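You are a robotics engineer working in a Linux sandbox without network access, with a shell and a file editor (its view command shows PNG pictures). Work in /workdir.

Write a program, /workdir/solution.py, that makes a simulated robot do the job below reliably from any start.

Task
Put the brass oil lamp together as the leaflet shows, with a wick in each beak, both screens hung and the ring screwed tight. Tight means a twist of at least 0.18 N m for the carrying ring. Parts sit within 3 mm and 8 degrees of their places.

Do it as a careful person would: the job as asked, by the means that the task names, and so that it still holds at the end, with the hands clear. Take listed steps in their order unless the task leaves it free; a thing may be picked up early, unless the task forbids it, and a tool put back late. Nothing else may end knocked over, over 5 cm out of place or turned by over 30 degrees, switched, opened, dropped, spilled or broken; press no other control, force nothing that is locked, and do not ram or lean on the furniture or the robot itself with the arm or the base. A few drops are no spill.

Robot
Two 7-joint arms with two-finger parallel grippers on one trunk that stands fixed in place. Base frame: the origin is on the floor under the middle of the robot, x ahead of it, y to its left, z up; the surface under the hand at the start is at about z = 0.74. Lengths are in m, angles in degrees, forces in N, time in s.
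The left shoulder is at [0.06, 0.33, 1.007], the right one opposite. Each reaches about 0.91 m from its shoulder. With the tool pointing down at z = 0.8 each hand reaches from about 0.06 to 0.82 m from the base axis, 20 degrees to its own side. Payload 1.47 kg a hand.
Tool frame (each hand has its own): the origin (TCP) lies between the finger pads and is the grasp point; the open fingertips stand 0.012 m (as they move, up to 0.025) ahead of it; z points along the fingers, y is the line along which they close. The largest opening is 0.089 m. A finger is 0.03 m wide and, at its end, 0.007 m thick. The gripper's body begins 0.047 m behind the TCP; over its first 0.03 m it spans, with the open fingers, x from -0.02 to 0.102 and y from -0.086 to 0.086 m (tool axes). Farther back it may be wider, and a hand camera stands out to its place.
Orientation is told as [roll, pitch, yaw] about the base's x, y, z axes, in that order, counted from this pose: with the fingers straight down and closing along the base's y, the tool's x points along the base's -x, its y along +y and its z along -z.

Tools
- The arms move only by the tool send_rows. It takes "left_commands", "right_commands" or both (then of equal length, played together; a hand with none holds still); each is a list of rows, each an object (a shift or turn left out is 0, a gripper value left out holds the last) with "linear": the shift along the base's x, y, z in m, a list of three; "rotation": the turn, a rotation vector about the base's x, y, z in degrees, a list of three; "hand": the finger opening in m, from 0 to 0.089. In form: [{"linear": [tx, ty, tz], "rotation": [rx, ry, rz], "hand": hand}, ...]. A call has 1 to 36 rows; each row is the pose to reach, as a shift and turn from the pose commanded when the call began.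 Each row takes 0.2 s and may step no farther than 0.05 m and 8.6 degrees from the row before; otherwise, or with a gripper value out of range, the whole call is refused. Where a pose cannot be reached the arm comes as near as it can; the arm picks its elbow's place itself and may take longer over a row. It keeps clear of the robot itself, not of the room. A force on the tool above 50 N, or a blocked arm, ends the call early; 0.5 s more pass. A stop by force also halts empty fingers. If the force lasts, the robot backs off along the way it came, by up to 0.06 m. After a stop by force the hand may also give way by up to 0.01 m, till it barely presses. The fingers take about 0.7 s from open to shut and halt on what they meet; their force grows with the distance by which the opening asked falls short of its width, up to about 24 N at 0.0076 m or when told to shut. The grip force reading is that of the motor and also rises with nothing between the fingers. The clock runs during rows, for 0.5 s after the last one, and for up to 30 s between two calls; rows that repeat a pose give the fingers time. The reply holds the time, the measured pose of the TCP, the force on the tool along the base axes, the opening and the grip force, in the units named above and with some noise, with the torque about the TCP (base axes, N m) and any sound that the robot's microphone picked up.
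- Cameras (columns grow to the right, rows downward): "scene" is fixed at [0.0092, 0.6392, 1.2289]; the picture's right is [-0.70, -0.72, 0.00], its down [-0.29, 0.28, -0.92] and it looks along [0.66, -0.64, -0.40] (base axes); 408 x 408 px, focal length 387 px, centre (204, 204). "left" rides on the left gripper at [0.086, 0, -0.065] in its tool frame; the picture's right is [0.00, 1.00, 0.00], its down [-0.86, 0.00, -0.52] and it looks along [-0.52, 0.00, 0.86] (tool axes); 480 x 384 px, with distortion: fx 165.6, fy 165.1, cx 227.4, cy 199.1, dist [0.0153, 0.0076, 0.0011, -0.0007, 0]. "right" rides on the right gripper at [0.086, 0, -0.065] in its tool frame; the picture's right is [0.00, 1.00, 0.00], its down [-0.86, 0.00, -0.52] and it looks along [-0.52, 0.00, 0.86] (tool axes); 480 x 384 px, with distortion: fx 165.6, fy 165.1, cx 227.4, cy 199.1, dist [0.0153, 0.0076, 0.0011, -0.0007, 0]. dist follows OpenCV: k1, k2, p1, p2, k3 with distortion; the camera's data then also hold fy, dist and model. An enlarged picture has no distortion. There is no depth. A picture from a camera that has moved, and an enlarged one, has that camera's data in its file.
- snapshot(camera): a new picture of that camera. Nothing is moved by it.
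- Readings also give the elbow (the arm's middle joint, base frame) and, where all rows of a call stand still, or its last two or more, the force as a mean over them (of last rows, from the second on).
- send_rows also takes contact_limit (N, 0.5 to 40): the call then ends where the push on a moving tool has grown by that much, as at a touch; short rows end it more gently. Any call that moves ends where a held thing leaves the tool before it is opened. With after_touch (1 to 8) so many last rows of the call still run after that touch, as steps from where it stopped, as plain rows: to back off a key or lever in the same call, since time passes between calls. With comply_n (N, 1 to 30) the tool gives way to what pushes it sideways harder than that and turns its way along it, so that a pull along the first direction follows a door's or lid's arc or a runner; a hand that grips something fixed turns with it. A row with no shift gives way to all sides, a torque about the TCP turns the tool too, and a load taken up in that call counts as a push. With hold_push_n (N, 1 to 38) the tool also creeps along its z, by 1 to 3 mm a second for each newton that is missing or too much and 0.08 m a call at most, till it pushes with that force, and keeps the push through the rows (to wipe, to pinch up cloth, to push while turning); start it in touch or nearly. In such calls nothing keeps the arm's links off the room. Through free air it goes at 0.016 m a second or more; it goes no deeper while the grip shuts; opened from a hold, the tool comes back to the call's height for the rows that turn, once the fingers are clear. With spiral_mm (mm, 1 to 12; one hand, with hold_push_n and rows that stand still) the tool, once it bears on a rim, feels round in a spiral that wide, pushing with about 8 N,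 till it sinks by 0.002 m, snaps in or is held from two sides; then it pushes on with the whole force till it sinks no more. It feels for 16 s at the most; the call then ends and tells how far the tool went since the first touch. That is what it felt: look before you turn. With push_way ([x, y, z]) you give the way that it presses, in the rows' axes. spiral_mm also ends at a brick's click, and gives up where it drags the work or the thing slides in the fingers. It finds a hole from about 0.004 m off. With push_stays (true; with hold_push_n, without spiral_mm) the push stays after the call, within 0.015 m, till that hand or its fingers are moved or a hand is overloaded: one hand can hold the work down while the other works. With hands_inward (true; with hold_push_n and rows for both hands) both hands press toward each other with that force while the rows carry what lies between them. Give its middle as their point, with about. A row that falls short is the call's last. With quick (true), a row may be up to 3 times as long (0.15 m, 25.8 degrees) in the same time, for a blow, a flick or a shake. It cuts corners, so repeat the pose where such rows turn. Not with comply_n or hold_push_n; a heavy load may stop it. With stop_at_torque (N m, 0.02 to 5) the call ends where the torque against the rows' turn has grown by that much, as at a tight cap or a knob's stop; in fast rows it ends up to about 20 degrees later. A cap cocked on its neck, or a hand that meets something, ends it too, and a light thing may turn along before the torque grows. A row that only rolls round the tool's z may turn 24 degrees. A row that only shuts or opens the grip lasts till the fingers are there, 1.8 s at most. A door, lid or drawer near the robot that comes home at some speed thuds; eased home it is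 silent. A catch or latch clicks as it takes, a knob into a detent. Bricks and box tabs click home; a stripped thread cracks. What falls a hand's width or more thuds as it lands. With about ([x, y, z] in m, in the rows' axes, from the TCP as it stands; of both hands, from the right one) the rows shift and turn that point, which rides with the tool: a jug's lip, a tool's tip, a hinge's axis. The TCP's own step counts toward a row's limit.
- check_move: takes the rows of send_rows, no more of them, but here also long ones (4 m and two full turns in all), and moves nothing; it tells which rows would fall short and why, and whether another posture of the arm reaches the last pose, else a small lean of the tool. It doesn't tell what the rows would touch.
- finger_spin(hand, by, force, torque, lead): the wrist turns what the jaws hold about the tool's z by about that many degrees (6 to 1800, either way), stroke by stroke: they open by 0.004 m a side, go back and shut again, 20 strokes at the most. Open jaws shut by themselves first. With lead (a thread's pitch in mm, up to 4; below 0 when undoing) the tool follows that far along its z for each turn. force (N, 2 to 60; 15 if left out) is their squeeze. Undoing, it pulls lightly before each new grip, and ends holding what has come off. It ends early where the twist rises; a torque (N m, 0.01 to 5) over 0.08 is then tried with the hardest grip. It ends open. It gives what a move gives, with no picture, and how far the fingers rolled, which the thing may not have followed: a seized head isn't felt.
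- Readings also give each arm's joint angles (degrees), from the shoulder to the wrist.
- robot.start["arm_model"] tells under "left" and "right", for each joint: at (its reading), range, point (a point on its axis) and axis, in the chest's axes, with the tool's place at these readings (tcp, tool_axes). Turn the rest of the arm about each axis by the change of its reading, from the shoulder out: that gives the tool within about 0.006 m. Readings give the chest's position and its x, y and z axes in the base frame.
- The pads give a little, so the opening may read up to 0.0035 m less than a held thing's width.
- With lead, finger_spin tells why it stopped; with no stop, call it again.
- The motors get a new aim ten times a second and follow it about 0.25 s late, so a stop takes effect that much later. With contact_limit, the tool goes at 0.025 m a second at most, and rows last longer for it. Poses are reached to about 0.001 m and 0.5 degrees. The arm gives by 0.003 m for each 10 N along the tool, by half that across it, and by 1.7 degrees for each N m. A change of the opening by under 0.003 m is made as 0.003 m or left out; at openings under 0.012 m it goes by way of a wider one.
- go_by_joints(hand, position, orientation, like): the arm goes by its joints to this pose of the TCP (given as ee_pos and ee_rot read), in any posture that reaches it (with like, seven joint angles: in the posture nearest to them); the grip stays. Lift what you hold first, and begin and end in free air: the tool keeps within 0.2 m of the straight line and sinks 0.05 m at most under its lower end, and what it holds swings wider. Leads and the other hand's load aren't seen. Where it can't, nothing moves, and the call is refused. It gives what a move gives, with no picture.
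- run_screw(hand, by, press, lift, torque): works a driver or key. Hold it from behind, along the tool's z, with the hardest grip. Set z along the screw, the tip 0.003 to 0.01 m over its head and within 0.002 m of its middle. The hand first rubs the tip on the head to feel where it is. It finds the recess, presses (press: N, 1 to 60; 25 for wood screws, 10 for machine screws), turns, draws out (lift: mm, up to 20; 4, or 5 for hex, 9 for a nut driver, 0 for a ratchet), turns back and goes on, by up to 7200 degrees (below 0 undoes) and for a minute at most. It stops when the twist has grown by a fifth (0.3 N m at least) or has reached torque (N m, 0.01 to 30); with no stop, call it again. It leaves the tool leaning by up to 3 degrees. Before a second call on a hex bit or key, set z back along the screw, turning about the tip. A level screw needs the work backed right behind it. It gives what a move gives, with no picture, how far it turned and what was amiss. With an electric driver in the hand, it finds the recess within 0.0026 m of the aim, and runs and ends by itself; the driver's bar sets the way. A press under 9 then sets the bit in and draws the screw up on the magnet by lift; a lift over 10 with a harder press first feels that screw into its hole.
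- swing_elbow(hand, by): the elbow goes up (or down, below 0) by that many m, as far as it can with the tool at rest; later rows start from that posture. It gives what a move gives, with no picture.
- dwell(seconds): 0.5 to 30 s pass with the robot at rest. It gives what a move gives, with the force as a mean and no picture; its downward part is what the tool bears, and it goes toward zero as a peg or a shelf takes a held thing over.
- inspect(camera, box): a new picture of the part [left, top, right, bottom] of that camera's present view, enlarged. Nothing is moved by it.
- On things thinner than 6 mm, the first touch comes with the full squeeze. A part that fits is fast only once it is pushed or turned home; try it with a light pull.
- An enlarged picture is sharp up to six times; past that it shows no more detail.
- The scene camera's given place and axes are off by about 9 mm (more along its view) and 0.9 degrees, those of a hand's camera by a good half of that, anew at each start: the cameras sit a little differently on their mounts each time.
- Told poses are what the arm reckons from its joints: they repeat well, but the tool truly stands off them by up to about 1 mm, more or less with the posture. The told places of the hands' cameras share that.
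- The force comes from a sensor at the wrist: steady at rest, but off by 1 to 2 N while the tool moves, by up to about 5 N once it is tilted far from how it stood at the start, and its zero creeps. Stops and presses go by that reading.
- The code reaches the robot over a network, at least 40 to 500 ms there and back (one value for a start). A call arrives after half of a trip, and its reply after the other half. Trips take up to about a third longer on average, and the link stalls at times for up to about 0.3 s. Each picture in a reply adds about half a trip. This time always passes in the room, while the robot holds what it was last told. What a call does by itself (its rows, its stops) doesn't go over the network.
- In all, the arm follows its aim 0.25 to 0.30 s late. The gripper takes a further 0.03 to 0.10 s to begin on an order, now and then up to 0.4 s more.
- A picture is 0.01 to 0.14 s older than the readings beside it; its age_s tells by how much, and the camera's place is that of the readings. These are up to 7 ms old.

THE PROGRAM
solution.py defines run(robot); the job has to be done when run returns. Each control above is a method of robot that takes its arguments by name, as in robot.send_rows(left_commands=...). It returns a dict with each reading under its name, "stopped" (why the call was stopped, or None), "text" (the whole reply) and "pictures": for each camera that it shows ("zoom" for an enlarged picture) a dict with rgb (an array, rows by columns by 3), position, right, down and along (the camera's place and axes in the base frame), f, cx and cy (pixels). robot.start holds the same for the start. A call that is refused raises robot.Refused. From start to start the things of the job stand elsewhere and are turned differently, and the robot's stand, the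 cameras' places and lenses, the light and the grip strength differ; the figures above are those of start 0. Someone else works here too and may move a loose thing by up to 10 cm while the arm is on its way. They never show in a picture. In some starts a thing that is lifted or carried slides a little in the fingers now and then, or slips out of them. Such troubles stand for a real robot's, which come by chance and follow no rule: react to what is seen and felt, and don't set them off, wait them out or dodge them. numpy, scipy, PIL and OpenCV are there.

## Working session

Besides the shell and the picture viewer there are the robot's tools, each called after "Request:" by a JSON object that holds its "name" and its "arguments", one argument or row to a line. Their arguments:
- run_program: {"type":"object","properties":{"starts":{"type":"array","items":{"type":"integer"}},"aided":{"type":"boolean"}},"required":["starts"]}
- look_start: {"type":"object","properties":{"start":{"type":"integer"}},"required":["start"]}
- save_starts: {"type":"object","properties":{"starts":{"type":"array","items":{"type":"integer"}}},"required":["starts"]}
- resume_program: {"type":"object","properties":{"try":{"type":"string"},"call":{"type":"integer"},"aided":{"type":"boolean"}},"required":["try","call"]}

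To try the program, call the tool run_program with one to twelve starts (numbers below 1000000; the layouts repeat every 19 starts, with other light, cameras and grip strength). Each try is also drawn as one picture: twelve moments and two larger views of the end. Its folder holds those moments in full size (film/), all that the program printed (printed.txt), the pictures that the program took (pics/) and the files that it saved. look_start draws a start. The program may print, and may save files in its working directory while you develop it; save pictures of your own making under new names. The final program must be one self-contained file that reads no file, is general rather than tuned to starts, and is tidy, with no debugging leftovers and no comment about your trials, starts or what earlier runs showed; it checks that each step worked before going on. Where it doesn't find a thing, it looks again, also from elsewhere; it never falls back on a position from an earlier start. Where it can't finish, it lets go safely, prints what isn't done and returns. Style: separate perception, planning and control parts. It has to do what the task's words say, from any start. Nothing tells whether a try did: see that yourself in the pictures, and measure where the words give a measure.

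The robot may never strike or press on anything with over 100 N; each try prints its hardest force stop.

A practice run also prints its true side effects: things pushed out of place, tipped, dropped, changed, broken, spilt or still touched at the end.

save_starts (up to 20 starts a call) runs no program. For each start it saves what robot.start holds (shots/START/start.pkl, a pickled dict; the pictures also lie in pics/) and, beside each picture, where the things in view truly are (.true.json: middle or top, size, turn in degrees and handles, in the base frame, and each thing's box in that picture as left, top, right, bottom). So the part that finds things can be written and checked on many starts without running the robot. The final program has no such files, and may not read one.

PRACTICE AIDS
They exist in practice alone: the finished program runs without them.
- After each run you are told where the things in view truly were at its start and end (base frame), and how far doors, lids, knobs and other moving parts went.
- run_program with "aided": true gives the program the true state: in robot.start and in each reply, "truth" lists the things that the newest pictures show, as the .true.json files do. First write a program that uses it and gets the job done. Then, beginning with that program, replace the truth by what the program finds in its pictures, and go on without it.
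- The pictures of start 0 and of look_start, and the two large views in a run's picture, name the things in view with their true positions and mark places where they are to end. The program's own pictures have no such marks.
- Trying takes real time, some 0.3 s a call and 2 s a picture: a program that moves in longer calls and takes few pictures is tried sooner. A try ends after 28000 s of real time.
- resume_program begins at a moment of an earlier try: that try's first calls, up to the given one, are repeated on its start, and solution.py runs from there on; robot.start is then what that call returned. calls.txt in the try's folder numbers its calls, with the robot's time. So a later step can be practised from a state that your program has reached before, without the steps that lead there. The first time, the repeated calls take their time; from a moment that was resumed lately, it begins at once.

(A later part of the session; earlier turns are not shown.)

```bash
cd /workdir; sed -n 305,336p src/e_planning.py; cat dev/tplan.py; cat dev/wrap.py; cat dev/ed.py
```

```text
                    best, least = option, option.cost + onward.cost
        for option in sorted(picks, key=lambda option: option.cost)[:8]:
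            if option.cost + PASSING < least and gets_to(option):
                onward = [place(world.other(option.hand), seat, grip) for grip in GRIPS[shape]]
                if plan_meeting(world, option.hand, part, option.grip, onward):
                    return option.cost + PASSING, option
        return least, best

    routes = [[route(part, seat) for seat in seats] for part in parts]
    costs = np.array([[cost for cost, _ in row] for row in routes])
    i, j = min(zip(*linear_sum_assignment(costs)), key=lambda pair: costs[pair])
    return (routes[i][j][1], seats[j]) if costs[i, j] < NO_WAY else None


def mating_grips(shape, held, onward):
    """How the other hand can take a held part, clear of the hand that holds it: (cost, place, way in the part's frame)."""
    holding = Thing(hand_shape(round(held.width / MM)), held.tool).cloud
    parting = np.vstack([Thing(hand_shape(round((held.width + SPARES[1][0]) / MM)), held.tool @ pose(-back * Z)).cloud
                         for back in (0, 0.015, 0.04)])
    options = []
    for place in filter(None, onward):
        tools = symmetries(shape) @ place.grip.tool
        ways = backed(tools, -tools[:, :3, 2], (0.085, 0.04, 0.015, 0))
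        open_hand = hand_boxes(place.grip.width + SPARES[0][0])
        gaps = box_gap(ways.reshape(-1, 4, 4), open_hand, holding).reshape(len(ways), -1).min(axis=1)
        gaps = np.minimum(gaps, box_gap(tools, hand_boxes(place.grip.width), np.vstack([holding, parting])))
        if gaps.max() > 2.5 * MM:
            options.append((place.cost + tightness(gaps.max()), place, ways[np.argmax(gaps)]))
    return sorted(options, key=lambda option: option[0])


def plan_meeting(world, giver, part, held, onward):
exec(open('/workdir/dev/lib.py').read())
class H:
    def __init__(s,st,n):
        s.name=n; s.side=1 if n=='left' else -1; s.chain=Chain(st['arm_model'][n],pose(st['chest position'])); s.opening=.089; s.load=None
        s.home=s.q=s.chain.postures([tool_pose([.3,s.side*.36,1.12],[0,0,180])])[0][0]
def world(s):
    d=pickle.load(open(f'dev/scene{s}.pkl','rb')); st=pickle.load(open(f'shots/{s}/start.pkl','rb'))
    w=World(Table(**d['table']),[H(st,n) for n in('left','right')],[Thing(NAMED[n],f) for n,f in d['things']]); w.lamp=w.loose(FOOT)
    for t in w.things:
        if t.shape is not LEAFLET: settle(t)
    for h in w.hands: h.camera=None; h.q=h.home=plan_home(w,h)
    return w
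def do(w,p,seat):
    part=p.target; shape=part.shape; h=p.hand; h.load=part; q=plan_place(h,w.free_space(h,w.lamp),shape,seat,p.grip); out=f'{h.name[0]}{GRIPS[shape].index(p.grip)}/{p.cost:.1f}'
    if not q or q.cost>PASSING:
        o=w.other(h); sp=w.free_space(o,w.lamp,[part]); on=[plan_place(o,sp,shape,seat,g) for g in GRIPS[shape]]
        m=plan_meeting(w,h,part,p.grip,on)
        if m: q=[x for x in on if x and x.grip is m[1].grip][0]; out+=f'>{GRIPS[shape].index(q.grip)}/{m[0].cost:.1f}'
    h.load=None
    if not q: return out+'/NOPLACE'
    if seat.host: part.frame=seat.frame; w.lamp.append(part)
    else: part.frame=q.way[-1]@inverse(q.grip.tool); settle(part)
    return out+f'/{q.cost:.1f}'
def sim(s,w=None):
    w=w or world(s); t0=time.time(); w.site,aside=choose_site(w); out=f'{s} site {w.site[:2]} aside {[a.shape.name for a in aside]}'
    for h in w.hands: h.q=h.home=plan_home(w,h)
    for a in aside: p=plan_aside(w,a); out+=' '+(do(w,*p) if p else 'NONE')
    if norm(w.site-w.lamp[0].frame[:3,3])>.002:
        p=plan_shift(w); out+=f' shift {p and (p.hand.name[0],round(float(p.cost),1))}'; w.lamp[0].frame=pose(w.site)
    out+=' |'
    for _ in range(18):
        shape=next_shape(w)
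        if not shape: break
        parts=w.loose(shape); seats=free_seats(w,shape); p=plan_fetch(w,parts,seats); tag=shape.name.split()[-1][:3]
        if not p: p=plan_clearing(w,parts,seats); tag+=f'!CLEAR({p and p[0].target.shape.name})'
        if not p: parts[0].frame=seats[0].frame; w.lamp.append(parts[0]); out+=f' {tag}:NONE'
        else: out+=f' {tag}:'+do(w,*p)
    print(out,f't={time.time()-t0:.0f}',flush=True)
if __name__=='__main__':
    for s in map(int,sys.argv[1:]): sim(s)


# ---------------- development logging (not part of the final program) ----------------
import pickle as _pickle, time as _time, traceback as _traceback
np.set_printoptions(precision=1, suppress=True, linewidth=250)
_LOG, _TXT, _N, _TRUTH = [], open("log.txt", "w"), [0], {}
def _say(*a):
    print(*a, file=_TXT, flush=True)
_call = Hand.call
def _logged_call(self, control, **k):
    _N[0] += 1
    before = self.tool
    try:
        return _call(self, control, **k)
    finally:
        r, name = self.readings, "zoom" if "camera" in k else "joints" if "like" in k else "rows" if any("commands" in x for x in k) else "other"
        if name == "zoom": extra = k["box"]
        elif name == "joints": extra = f"dq {np.degrees(self.q) - k['like']}" if abs(np.degrees(self.q) - k["like"]).max() > 4 else ""
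        else: extra = " ".join(f"{a}={len(b) if 'commands' in a else b}" for a, b in k.items()).replace(self.name + "_commands", "n")
        if name != "zoom":
            extra = f"{extra} P{self.tool[:3, 3] * 1000} F{self.read('ft_force')} T{self.read('wrist_torque') * 100} g{self.opening * 1000:.1f}"
        _say(f"  {_N[0]} t{r['time']:.0f} {self.name[0]} {name} {extra} {'STOP ' + str(r['stopped'])[:250] if r['stopped'] else ''}")
        t = r.get("text", "")
        for line in t.split("\n"):
            if ("sound" in line.lower() or "short" in line.lower() or "heard" in line.lower()) and name != "zoom": _say("     >>", line[:200])
Hand.call = _logged_call
def _view(v): return dict(rgb=cv2.imencode(".png", v.rgb)[1], told=v.told, f=v.f, centre=v.centre, size=v.size, blinds=v.blinds, camera=dict(vars(v.camera)))
def _things(ts): return [(t.shape.name, t.frame.copy()) for t in ts]
_view_through = view_through
def view_through(world, hand, windows):
    v = _view_through(world, hand, windows); v.truth = hand.readings.get("truth"); v.n = _N[0]; _W[:] = [world]
    _VIEWS[_N[0]] = dict(_view(v), truth=v.truth, hand=hand.name, tool=hand.tool, things=_things(world.things), gap=hand.opening)
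    return v
_W, _VIEWS, _KNOWN = [], {}, []
def _delta(a, b, axes=np.eye(3), at=(0, 0, 0)): return f"d{(carry(b, at) - carry(a, at)) @ axes * 1000} r{np.degrees(turn_between(a, b)) @ axes}"
_confirm = confirm
def confirm(part, views, scene):
    before, rec = part.frame, dict(kind="confirm", views=[v.n for v in views], scene=_things(scene), shape=part.shape.name, part=scene.index(part) if part in scene else None)
    ok = _confirm(part, views, scene)
    if len(views) < 3 or not ok: _say(f"CONFIRM {part.shape.name} {ok} {_delta(before, part.frame, at=part.shape.middle)}")
    _LOG.append(dict(rec, ok=ok, after=part.frame)); return ok
_locate_load = locate_load
_LAST = {}
def locate_load(load, tool, views, scene):
    held = _locate_load(load, tool, views, scene)
    _LAST.update(load=load, frame=load.frame, tool=tool)
    if held.frame is not load.frame: _say(f"SLID {load.shape.name} {_delta(load.frame, held.frame, tool[:3, :3], load.shape.middle)} sup {held.support:.2f}/{held.seen}")
    return held
_locate_lamp = locate_lamp
def locate_lamp(lamp, views, scene, held=()):
    before = [t.frame for t in lamp]
    ok = _locate_lamp(lamp, views, scene, held)
    msg = [f"{h.shape.name.split()[-1]} {_delta(_LAST['frame'], h.frame, _LAST['tool'][:3, :3], h.shape.middle)} s{h.support:.2f}/{h.seen}" for h in held]
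    msg += [f"| {t.shape.name.split()[-1]} " + (f"{(t.frame - b)[:2, 3] * 1000}" if t.shape is FOOT else f"{np.degrees(turn_between(b, t.frame))[2]:.1f}") for t, b in zip(lamp, before) if t.shape in (FOOT, FONT, ARM)]
    _say(f"LOCATE#{len(_LOG)}" if held else f"LAMP#{len(_LOG)}", *msg, "" if ok else "NO LAMP")
    sc = list(scene) + list(held)
    _LOG.append(dict(kind="locate", views=[v.n for v in views], after=_things(sc), lamp=[sc.index(t) for t in lamp], part=len(sc) - 1 if held else sc.index(lamp[-1]),
                     held=held[0].frame if held else lamp[-1].frame, corr=[v.frame for v in views], before=before)); return ok
_seen_in_seat = seen_in_seat
def seen_in_seat(part, views, scene):
    ok = _seen_in_seat(part, views, scene)
    t = Thing(part.shape, part.frame, IN_SEAT); fit([t], views, [x for x in scene if x is not part], (3, 2.5, 2, 1.5, 1))
    _say(f"SEATED {part.shape.name} {ok} {_delta(part.frame, t.frame, at=part.shape.middle)} s{t.support:.2f}/{t.seen}"); return ok
_find_rest = find_rest
def find_rest(shape, views, scene, table):
    f = _find_rest(shape, views, scene, table)
    tr = [t for t in (views[-1].truth or []) if f and "centre" in t and t["name"][-4:] == shape.name[-4:] and norm(np.array(t["centre"]) - f.middle) < .03] if views else []
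    _say(f"REST#{len(_LOG)} {shape.name} n{len(views)}", f and f"{f.middle * 1000} t{np.degrees(np.arccos(np.clip(f.frame[2, 2], -1, 1))):.0f} m{merit(f, views):.2f}", [(t["centre"], t["tilt"]) for t in tr])
    _say("   rivals", [(fallen, round(merit(t, views), 2), round(np.degrees(np.arccos(np.clip(t.frame[2, 2], -1, 1))))) for fallen in (False, True) for t in find_shape(shape, 1, views, scene, table, fallen)])
    _LOG.append(dict(kind="rest", views=[v.n for v in views], scene=_things(scene), shape=shape.name, after=f and f.frame)); return f
def _announce(name):
    f = globals()[name]
    def g(*a, **k):
        t0 = _time.process_time()
        def tell(x):
            if isinstance(x, Reach): return f"<{x.hand.name} grip {[i for s in GRIPS for i, g in enumerate(GRIPS[s]) if g is x.grip]} cost {x.cost:.1f} at {x.way[-1][:3, 3] * 1000} z{x.way[-1][:3, 2]}>"
            return x.name if isinstance(x, (Shape, Hand)) else x.shape.name if isinstance(x, Thing) else ""
        _say(name.upper(), *filter(None, map(tell, a)), getattr(next_shape(a[0]), "name", "") if name == "mount_next" else "")
        try:
            result = f(*a, **k)
            if name in ("take_stock", "first_look"): _say("STOCK missing", [x.name for x in missing(a[0].things)], *[f"{t.shape.name.split()[-1]}{t.middle * 1000}t{np.degrees(np.arccos(np.clip(t.frame[2, 2], -1, 1))):.0f}" for t in a[0].loose() if name == "take_stock" and t.seen and t.shape.colour == BRASS and t not in _KNOWN]); _KNOWN[:] = a[0].things
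            return result
        except Mishap as e:
            _say("MISHAP in", name, e); raise
    globals()[name] = g
for _name in "first_look take_stock make_room mount_next pick pass_over put_on screw_down put_down unload plan_clearing nudge last_look shift_foot retighten".split():
    if _name in globals(): _announce(_name)
_run = run
def run(robot):
    t0 = _time.process_time()
    try:
        _run(robot)
    except Exception:
        _say(_traceback.format_exc()); print(_traceback.format_exc()[-900:])
    finally:
        w = _W[0] if _W else None
        _say("END cpu", round(_time.process_time() - t0), "calls", _N[0])
        _pickle.dump(dict(log=_LOG, views=_VIEWS, things=w and _things(w.things), table=w and vars(w.table)), open("log.pkl", "wb"))
def sub(path, old, new):
    path='/workdir/src/'+[f for f in __import__('os').listdir('/workdir/src') if f.startswith(path)][0] if '/' not in path else path
    s=open(path).read(); assert s.count(old)==1,(path,old,s.count(old)); open(path,'w').write(s.replace(old,new))
def between(path, a, b, new):
    path='/workdir/src/'+[f for f in __import__('os').listdir('/workdir/src') if f.startswith(path)][0] if '/' not in path else path
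    s=open(path).read(); assert s.count(a)==1,(a,s.count(a)); i=s.index(a); j=s.index(b,i+1) if b else len(s); open(path,'w').write(s[:i]+new+s[j:])
```

```bash
cd /workdir; sed -n 268,290p runs/042_start228/log.txt | cut -c1-420; echo ------; sed -n 400,462p runs/042_start229/log.txt | cut -c1-220; echo -----; sed -n 448,470p runs/042_start231/log.txt | cut -c1-220
```

```text
  203 t394 l zoom [189, 211, 269, 275] 
LAMP#35 | foot [0.1 0.1] | font -1.3 
SEATED wick holder None d[0. 0. 0.] r[0. 0. 0.] s0.00/0
MOUNT_NEXT wick holder
PICK <right grip [0] cost 0.3 at [ 759.5 -372.8  777.7] z[ 0.  -0.4 -0.9]> 
  204 t397 r joints  P[ 446.7   51.1 1020.1] F[-0.2 -0.4  0.2] T[ 5. -3.  1.] g27.5 
  205 t399 r joints  P[ 759.  -373.6  862.1] F[0.  0.1 0.3] T[0. 0. 1.] g27.5 
  206 t399 r zoom [168, 134, 248, 198] 
CONFIRM wick holder True d[ 1.1  0.5 -0. ] r[  0.    0.  -10.3]
  207 t403 r rows n=16 contact_limit=4 P[ 762.2 -372.1  816.9] F[0.4 0.1 0.3] T[-1.  5. -1.] g27.5 
  208 t403 r zoom [169, 159, 269, 239] 
CONFIRM wick holder True d[ 0.  -0.2 -0. ] r[  0.    0.  -25.7]
  209 t405 r rows n=24 contact_limit=4 P[ 760.8 -371.7  815.8] F[ 0.4 -0.4  0.2] T[ 5.  5. -2.] g27.5 
     >> right hand out of reach, approached as far as the arm can: row 4 (row 4: the arm is stretched; short by 0.003 m and 3.0 degrees)
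  210 t406 r rows n=1 P[ 760.9 -371.7  816. ] F[0.4 0.1 0.2] T[ 0.  5. -3.] g0.0 
  211 t408 r rows n=1 P[ 760.9 -371.7  816. ] F[ 0.5 -0.3  0.2] T[ 4.  7. -3.] g28.2 
  212 t409 r rows n=5 P[ 759.7 -371.6  817.3] F[-0.1 -0.3  0.3] T[ 5. -2.  0.] g28.2 
     >> right hand out of reach, approached as far as the arm can: row 1 (row 1: the arm is stretched; short by 0.009 m and 4.0 degrees)
MISHAP in pick the right hand did not get where it was sent
MISHAP in mount_next the right hand did not get where it was sent
TAKE_STOCK 
  213 t411 r joints  P[ 587.1 -457.1 1087.5] F[1.  0.4 0.5] T[-7. 15.  1.] g28.2 
  214 t413 r joints  P[ 309.5 -380.2 1109.7] F[0.3 0.  0.3] T[-1.  5.  1.] g28.2 
------
  295 t592 l rows n=1 P[ 309.8  379.6 1110.2] F[-0.3  0.3 -0.4] T[-5. -5.  1.] g88.7 
  296 t593 r rows n=1 P[ 310.2 -380.  1110.3] F[-0.5  0.9 -0.2] T[-8. -9.  0.] g64.0 
  297 t595 r joints  P[ 441.3 -267.8  854.8] F[-1.1  0.9  0.1] T[ -8. -17.   1.] g64.0 
  298 t595 r zoom [183, 147, 273, 219] 
CONFIRM screen True d[ 1.9  1.  -0. ] r[0.  0.  0.6]
  299 t598 r rows n=12 contact_limit=4 P[ 443.1 -267.6  808.4] F[-0.9  0.7  0.1] T[ -7. -14.   1.] g64.0 
  300 t598 r zoom [169, 160, 284, 252] 
CONFIRM screen True d[-0.1 -0.  -0. ] r[ 0.  0. -1.]
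  301 t602 r rows n=12 contact_limit=4 P[ 443.6 -267.3  770.3] F[-0.8  0.7  0.3] T[ -8. -13.   1.] g64.0 
  302 t603 r rows n=1 P[ 443.9 -267.3  770.5] F[-1.3  0.8  2.7] T[-13. -10.   1.] g48.1 
  303 t606 r rows n=9 P[ 443.2 -266.8  854.5] F[-0.9  0.8 -0.5] T[ -8. -14.   1.] g48.1 
PUT_ON <right grip [] cost 0.2 at [ 428.1 -193.1  919.7] z[-0.5  0.8 -0.4]> 
  304 t610 r joints  P[ 413.2 -220.9 1020.2] F[-1.   0.8 -1. ] T[  0. -10.   0.] g48.1 
  305 t612 r joints  P[ 428.6 -193.2  984.9] F[-1.2  1.5 -0.8] T[ 1. -6.  0.] g48.1 
  306 t612 r zoom [131, 138, 321, 290] 
  307 t612 l zoom [188, 248, 268, 312] 
LOCATE#58 screen d[ 0.7 -1.5  0.7] r[-0.  -0.1  0. ] s1.00/67 | foot [-1.5  2.5] | font -0.3 | arm -0.2 
  308 t615 r rows n=8 P[ 427.6 -190.4  950.5] F[-1.1  1.1 -0.8] T[ 3. -5.  0.] g48.1 
  309 t615 r zoom [117, 117, 327, 285] 
  310 t615 l zoom [188, 243, 268, 307] 
LOCATE#59 screen d[-0.6 -0.2 -0. ] r[ 0. -0.  0.] s0.98/49 | foot [ 0.4 -0. ] | font 0.2 | arm 0.1 
  311 t617 r rows n=2 P[ 429.2 -190.4  945.7] F[-1.1  1.2 -0.6] T[ 2. -6.  0.] g48.1 
  312 t623 r rows n=31 contact_limit=4.5 P[ 429.2 -190.3  920.8] F[-0.7  1.   1. ] T[9. 3. 7.] g48.1 STOP stopped in row 25 (right hand): the force on the tool changed by as much as was asked; the commanded pose now lies
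  313 t624 r rows n=3 P[ 427.7 -191.3  924.7] F[-1.  1. -1.] T[ 7. -3. -1.] g48.1 
  314 t625 r rows n=1 P[ 427.5 -191.1  924.5] F[-0.9  1.2 -0.7] T[ 6. -1.  2.] g63.6 
  315 t627 r rows n=6 P[ 427.5 -191.4  984.6] F[-0.9  1.1 -0.3] T[ 3. -4.  1.] g63.6 
  316 t627 r zoom [131, 135, 316, 283] 
  317 t627 l zoom [188, 238, 268, 302] 
LAMP#60 | foot [0.  0.4] | font 0.1 | arm 0.6 
SEATED screen True d[-0.3 -0.2  0.2] r[-0.2  0.7  1.5] s0.89/66
MOUNT_NEXT screen
PICK <right grip [5] cost 0.1 at [673.7 -59.  769.9] z[ 0.  0. -1.]> 
  318 t630 r joints  P[ 499.7 -181.  1020.3] F[-1.1  0.7 -0.4] T[  0. -13.   0.] g63.6 
  319 t631 r joints  P[674.3 -59.4 854.7] F[-1.3  0.6  0. ] T[ -6. -22.   1.] g63.6 
  320 t631 r zoom [170, 142, 280, 230] 
CONFIRM screen True d[1.5 0.9 0. ] r[-0. -0.  0.]
  321 t634 r rows n=12 contact_limit=4 P[674.9 -57.1 808.6] F[-0.9  0.8  0. ] T[-10. -15.   2.] g63.6 
  322 t634 r zoom [154, 156, 294, 268] 
CONFIRM screen True d[-0.3 -0.5 -0. ] r[ 0.   0.  -0.2]
  323 t638 r rows n=13 contact_limit=4 P[674.4 -59.  769.9] F[-1.1  0.7  0. ] T[ -8. -18.   2.] g63.6 
  324 t640 r rows n=1 P[674.6 -58.9 770.2] F[-0.9  0.8  2.4] T[-10. -16.   2.] g48.1 
  325 t642 r rows n=9 P[675.  -58.9 854.4] F[-1.1  0.7 -0.7] T[ -8. -17.   1.] g48.1 
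PASS_OVER right 
MISHAP in mount_next the screen is not held in a way to seat it
UNLOAD right 
PUT_DOWN <right grip [] cost 0.0 at [474.8  93.6 770.2] z[ 0. -0. -1.]> 
  326 t649 r joints  P[475.   94.  845.7] F[-0.8  1.1 -0.8] T[-14. -13.   1.] g48.1 
  327 t654 r rows n=23 contact_limit=3 P[475.1  93.7 770. ] F[-0.8  1.1  0.1] T[-11. -16.   2.] g48.1 STOP stopped in row 23 (right hand): the force on the tool changed by as much as was asked; the commanded pose now lie
  328 t655 r rows n=1 P[475.1  93.7 770. ] F[-1.   1.1 -0.2] T[-15. -16.   2.] g63.6 
  329 t657 r rows n=6 P[474.8  93.  845.3] F[-1.   0.9 -0.4] T[ -9. -17.   2.] g63.6 
  330 t658 r joints dq [ 6.8 -0.2 -6.6  0.3 -0.6 -0.3  0.6] P[ 493.2 -227.6 1030.1] F[-1.6  1.3 -0.5] T[-15. -23.   0.] g63.6 
  331 t660 r joints  P[ 310.  -380.3 1110.4] F[-0.8  0.7 -0.2] T[ -6. -12.  -1.] g63.6 
  332 t662 r rows n=1 P[ 310.2 -380.1 1110.5] F[-0.8  0.8 -0.7] T[ -6. -13.  -1.] g88.7 
  333 t664 l joints  P[435.3 150.4 885.8] F[-0.4  0.2 -0.9] T[-4. -7.  0.] g88.7 
  334 t664 l zoom [171, 158, 281, 246] 
  335 t670 l joints  P[474.9  93.2 903.2] F[-0.5  0.4 -0.7] T[-5. -5.  1.] g88.7 
  336 t670 l zoom [167, 151, 287, 247] 
  337 t673 l joints  P[433.2  35.5 886.2] F[-0.1  0.3 -1.1] T[ 1. -2. -1.] g88.7 
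  338 t673 l zoom [192, 166, 272, 230] 
  339 t676 l joints  P[519.2  83.5 895.9] F[-0.6  0.1 -0.4] T[-1. -9. -1.] g88.7 
  340 t676 l zoom [163, 152, 288, 252] 
REST#63 screen n4 [473.   91.4 746. ] t68 m0.80 []
   rivals [(False, np.float64(0.8), 68), (True, np.float64(0.8), 68)]
-----
  331 t730 r rows n=5 P[364.7  48.3 987.6] F[ 2.4 -0.9 -2.5] T[-12.   9. -17.] g64.0 
  332 t730 r zoom [118, 91, 333, 263] 
  333 t730 l zoom [181, 220, 261, 284] 
LAMP#63 | foot [-0.2 -0.6] | font 0.3 | arm -1.2 
SEATED screen True d[-0.4  0.3  0.1] r[-0.2 -0.5  0.3] s0.84/94
MOUNT_NEXT carrying ring
PICK <right grip [7] cost 0.5 at [ 572.6 -495.9  769. ] z[ 0.1 -0.1 -1. ]> 
  334 t736 r rows n=1 P[364.7  48.5 988. ] F[ 2.5 -1.  -2.4] T[-10.  10. -17.] g57.0 
  335 t738 r joints  P[ 494.8  -86.5 1100. ] F[ 1.2 -0.7 -2.8] T[-11.  12. -10.] g57.0 
  336 t741 r joints  P[ 572.3 -496.   854. ] F[ 1.2 -0.1 -0.9] T[ 0. 17. -4.] g57.0 
  337 t741 r zoom [182, 158, 272, 230] 
CONFIRM carrying ring True d[-0.7  0.8 -0. ] r[-0.  -0.   0.2]
  338 t744 r rows n=11 contact_limit=4 P[ 572.2 -495.1  807.4] F[ 0.9 -0.1 -1.1] T[-1. 11. -3.] g57.0 
  339 t744 r zoom [169, 164, 284, 256] 
CONFIRM carrying ring True d[-0.1  0.1 -0. ] r[-0.  -0.  -0.1]
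  340 t748 r rows n=12 contact_limit=4 P[ 572.  -495.   768.8] F[ 1.1 -0.2 -1.1] T[ 1. 14. -3.] g57.0 
  341 t750 r rows n=1 P[ 574.4 -494.9  773.8] F[0.2 0.7 7.1] T[-5. -1.  0.] g14.1 
  342 t753 r rows n=1 P[ 575.  -496.1  775.7] F[ 0.9 -0.2 -1.4] T[ 1. 10. -4.] g56.3 
  343 t755 r rows n=6 P[ 568.8 -493.9  847. ] F[ 1.1 -0.2 -1.5] T[ 0. 14. -4.] g56.3 
MISHAP in pick the fingers did not get hold of the carrying ring
MISHAP in mount_next the fingers did not get hold of the carrying ring
TAKE_STOCK 
  344 t757 r joints  P[ 310.2 -379.8 1110. ] F[0.6 0.6 0.2] T[-10.  10.  -1.] g56.3 
```

```bash
cd /workdir; cat src/a_geometry.py src/b_shapes.py
```

```text
"""Puts the brass oil lamp together in the order of its leaflet.

Lengths are in metres and angles in radians unless a name says otherwise; poses are 4x4 matrices.
"""
import itertools
from collections import Counter
from contextlib import suppress
from dataclasses import dataclass, field, replace
from functools import cache, cached_property

import cv2
import numpy as np
from scipy.linalg import block_diag
from scipy.optimize import linear_sum_assignment
from scipy.sparse.csgraph import shortest_path
from scipy.spatial import ConvexHull, cKDTree
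from scipy.spatial.transform import Rotation

# ======================================================================================
# Geometry
# ======================================================================================

MM = 0.001
DEG = np.pi / 180
X, Y, Z = np.eye(3)


def pose(position=(0, 0, 0), turn=None):
    """A pose from a position and a rotation matrix."""
    result = np.eye(4)
    result[:3, 3] = position
    if turn is not None:
        result[:3, :3] = turn
    return result


def spin(axis, angle):
    """A turn about an axis through the origin."""
    return pose(turn=Rotation.from_rotvec(np.asarray(axis, float) * angle).as_matrix())


def twist(step, about=(0, 0, 0)):
    """The motion that turns by the vector step[3:] about a point and then shifts by step[:3]."""
    return pose(np.add(about, step[:3])) @ spin(step[3:], 1) @ pose(np.negative(about))


def inverse(frame):
    return pose(-frame[:3, :3].T @ frame[:3, 3], frame[:3, :3].T)


def carry(frame, points):
    """Points of a frame, expressed in the frame's parent."""
    return np.asarray(points) @ frame[:3, :3].T + frame[:3, 3]


def turn_between(a, b):
    """The rotation vector that takes the axes of pose a to those of pose b (also for stacks)."""
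    return Rotation.from_matrix(b[..., :3, :3] @ np.swapaxes(a[..., :3, :3], -1, -2)).as_rotvec()


def blend(a, b, share):
    """The pose that lies a share of the straight way from a to b."""
    return twist(share * np.r_[b[:3, 3] - a[:3, 3], turn_between(a, b)], a[:3, 3]) @ a


def straight_way(a, b, stride, angle):
    """Poses from a (left out) to b, no farther apart than the stride and the angle."""
    count = max(norm(b[:3, 3] - a[:3, 3]) / stride, norm(turn_between(a, b)) / angle, 1)
    count = int(np.ceil(count - 1e-6))
    return [blend(a, b, (i + 1) / count) for i in range(count)]


def norm(vectors):
    return np.linalg.norm(vectors, axis=-1)


def unit(vectors):
    return vectors / np.maximum(np.linalg.norm(vectors, axis=-1, keepdims=True), 1e-12)


def wrap(angle, period=2 * np.pi):
    return (angle + period / 2) % period - period / 2


def heading(vector):
    return np.arctan2(vector[1], vector[0])


def raised(frame, height):
    return pose(height * Z) @ frame


def merged(sets):
    """One set of boxes (poses and half sizes) from several."""
    return tuple(np.concatenate(column) for column in zip(*sets))


TOOL_DOWN = spin(Y, np.pi)


def tool_pose(position, degrees):
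    """The tool's pose from the robot's readings."""
    return pose(position, Rotation.from_euler("xyz", degrees, degrees=True).as_matrix()) @ TOOL_DOWN


def tool_angles(frame):
    return Rotation.from_matrix((frame @ TOOL_DOWN)[:3, :3]).as_euler("xyz", degrees=True)


# ======================================================================================
# The things on the table, as unions of convex pieces (sizes in mm)
# ======================================================================================

BRASS, WOOD, PAPER, BOARD = "brass", "wood", "paper", "board"
CORNERS = np.array(list(itertools.product((-1, 1), repeat=3)))


def circle(radius, sides):
    angles = np.arange(sides) * 2 * np.pi / sides
    return radius * np.c_[np.cos(angles), np.sin(angles)]


def lathe(*profile, sides=24, at=(0, 0, 0)):
    """A convex turned piece, from the (radius, height) points of its profile."""
    return MM * (np.vstack([np.c_[circle(r, sides), np.full(sides, z)] for r, z in profile]) + at)


def block(xs, ys, zs):
    return MM * np.array(list(itertools.product(xs, ys, zs)), float)


def around(pieces, count):
    """The pieces, repeated evenly about the z axis."""
    return [carry(spin(Z, 2 * np.pi * i / count), piece) for i in range(count) for piece in pieces]


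def hoop(height, section, sides=18):
    """An upright ring of straight pieces, from the (radius, y) points of its section."""
    ends = [[(r * c, y, height + r * s) for r, y in section] for c, s in circle(1, sides)]
    return [MM * np.array(ends[i - 1] + ends[i]) for i in range(sides)]


class Shape:
    """Convex pieces of one colour, and pieces of other colours that only hide them or stand in the way.

    `order` is how often it repeats about its z axis (0 if it is round). `rests` are the ways in which it
    is usually found: its tilts and its turns about its own axis, in degrees.
    """

    def __init__(self, name, colour, pieces, others=(), order=0, rests=((0, 0),), grain=2.5 * MM):
        self.name, self.colour, self.order, self.rests, self.grain = name, colour, order, rests, grain
        self.pieces, self.others = list(pieces), list(others)
        self.vertices = np.vstack(self.pieces + self.others)
        self.ends = np.cumsum([0] + [len(piece) for piece in self.pieces + self.others])
        self.middle = (self.vertices.min(axis=0) + self.vertices.max(axis=0)) / 2
        self.radius = norm(self.vertices - self.middle).max()
        self.height = self.vertices[:, 2].max()

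    @cached_property
    def core(self):
        """Points well inside the coloured pieces."""
        random, count = np.random.default_rng(0), max(60 // len(self.pieces), 2)
        return np.vstack([0.75 * (piece[random.integers(len(piece), size=count)] - piece.mean(axis=0)) + piece.mean(axis=0)
                          for piece in self.pieces])

    @cached_property
    def cloud(self):
        """Small spheres (x, y, z, radius) spread over the surface."""
        points = []
        for piece in self.pieces + self.others:
            for a, b, c in piece[ConvexHull(piece, qhull_options="QJ").simplices]:
                count = int(max(norm(a - b), norm(b - c), norm(c - a)) / self.grain * 1.3) + 1
                i, j = np.triu_indices(count + 1)
                points.append(a + np.outer(i, b - c) / count + np.outer(j, c - a) / count)
        points = np.vstack(points)
        keep = np.unique(np.round(points / self.grain), axis=0, return_index=True)[1]
        return np.c_[points[keep], np.full(len(keep), self.grain / 4)]

    @cached_property
    def boxes(self):
        """The pieces' bounding boxes: their poses and half sizes."""
        spans = np.array([(piece.min(axis=0), piece.max(axis=0)) for piece in self.pieces])
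        return np.array([pose(span.mean(axis=0)) for span in spans]), (spans[:, 1] - spans[:, 0]) / 2


def joined(name, members):
    """One shape from (shape, pose) pairs."""
    return Shape(name, BRASS, [carry(at, piece) for shape, at in members for piece in shape.pieces],
                 [carry(at, piece) for shape, at in members for piece in shape.others], int(any(shape.order for shape, _ in members)))


FOOT = Shape("foot", BRASS, [
    lathe((61.7, 0), (61.7, 5), (32, 14), sides=48), lathe((32, 14), (20.4, 22), sides=32), lathe((20.4, 22), (12, 30)),
    lathe((12, 30), (10.4, 35)), lathe((10.4, 35), (13.6, 40)),
    *(lathe((3.4, z), (3.4, z + 31), sides=16) for z in range(40, 195, 31)),
    lathe((2.7, 195), (2.7, 207.4), (1.7, 209), sides=16)])
BALUSTER = Shape("baluster", BRASS, [
    lathe((12.6, 0), (10.4, 3)), lathe((10.4, 3), (15.2, 8), (16.7, 12), (14, 18), (8.4, 27)),
    lathe((8.4, 27), (9.1, 32)), lathe((9.1, 32), (12, 38))])
DISH = Shape("drip dish", BRASS, [
    *around([lathe((0, 0), (0, 4), (20, 0), (40, 3), (59.8, 9.2), sides=48)[np.arange(240) % 48 < 7]], 8),
    lathe((9, 4), (9, 18)), lathe((9, 18), (11, 20))])
BEAD = Shape("bead", BRASS, [lathe((9.9, 0), (12, 4), (13.2, 8), (13.2, 12), (12, 16), (9.9, 20))])
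FONT = Shape("oil font", BRASS, [
    lathe((13.8, 0), (13.8, 6)), lathe((13, 4), (21.6, 10), (25.5, 16), (27, 22), (27, 30), sides=32),
    *around([np.vstack([block([22], (-7.2, 7.2), (10.5, 27)), block([44], (-4.4, 4.4), (16, 27))]),
             lathe((7.8, 14), (7.8, 30), at=(50, 0, 0))], 4)], order=4)
WICK = Shape("wick holder", BRASS, [
    lathe((3.9, 0), (3.9, 12), sides=16), lathe((7.5, 11.6), (7.5, 13.4), sides=16), lathe((5.9, 12), (5.9, 25.4), sides=16)],
    [lathe((3.5, 25.4), (3.7, 32), (2, 34), sides=12)], rests=((0, 0), (97, 0)))
COVER = Shape("cover", BRASS, [
    lathe((27, 0), (27, 3), (21.3, 7), (14.8, 11), (8, 14), sides=32), lathe((8.9, 13), (8.9, 24)), lathe((8.9, 24), (10.6, 26))])
ARM = Shape("screen arm", BRASS, [
    lathe((10.4, 0), (10.4, 22)),
    *around([block((9, 70), (-2.8, 2.8), (3.4, 10.3)), block((68.7, 79.3), (-7.3, 7.3), (0, 14))], 2)], order=2)
PLATE = Shape("screen", BRASS, [MM * np.array([(x, 25.2 * y, 34 * z) for z, y in circle(1, 10) for x in (-1.9, 0)])],
              order=2, rests=[(tilt, turn) for tilt in (45, 67, 90) for turn in range(-75, 91, 25)])
SCREEN = Shape("screen", BRASS, [
    MM * np.array([(x, side * y, z) for x in (-1.9, 0) for side in (1, -1)
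                   for y, z in ((0, 34), (12.2, 30), (24.1, 13.8), (24.1, -10.5), (14.1, -28.1), (0, -34))]),
    block((-18.7, -1.9), (-4.4, 4.4), (12.3, 15.6)), block((-16.3, -11.7), (-4.2, 4.2), (-1, 12.3))], order=1)
RING = Shape("carrying ring", BRASS, [
    lathe((11.7, 0), (11.7, 4.7), (5.2, 18)), *hoop(36.3, [(20.4, 0), (18.6, 3), (15.3, 3), (13.5, 0), (15.3, -3), (18.6, -3)])],
    order=2, rests=((100, 90), (0, 0)))
STAND = Shape("wick stand", WOOD, [
    block((-95, 95), (-25, 25), (0, 9)), *(lathe((10.2, 6), (10.2, 26), sides=12, at=(x, 0, 0)) for x in (-66, -22, 22, 66))],
    order=2, grain=4 * MM)
REST = Shape("screen rest", WOOD, [
    block((-70, 70), (-35, 35), (0, 10)), *(block((x - 7, x + 7), (-9, 9), (6, 64)) for x in (-26, 46))], order=1, grain=3 * MM)
LEAFLET = Shape("leaflet", PAPER, [MM * np.array([(x, y, z) for y in (-212, 212) for x, z in ((0, 0), (135, 267), (195, 0))])],
                grain=10 * MM)
UNSEEN = Shape("room of things not yet seen", None, [block((0, 600), (-800, 700), (195, 215))], grain=20 * MM)
WICK_SOCKET, SCREEN_SOCKET = pose((50 * MM, 0, 18.4 * MM)), pose((88 * MM, 0, 1.7 * MM))
STOCK = {STAND: 1, REST: 1, FOOT: 1, DISH: 1, FONT: 1, COVER: 1, ARM: 1, SCREEN: 2, BALUSTER: 1, RING: 1, BEAD: 1, WICK: 4}
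```

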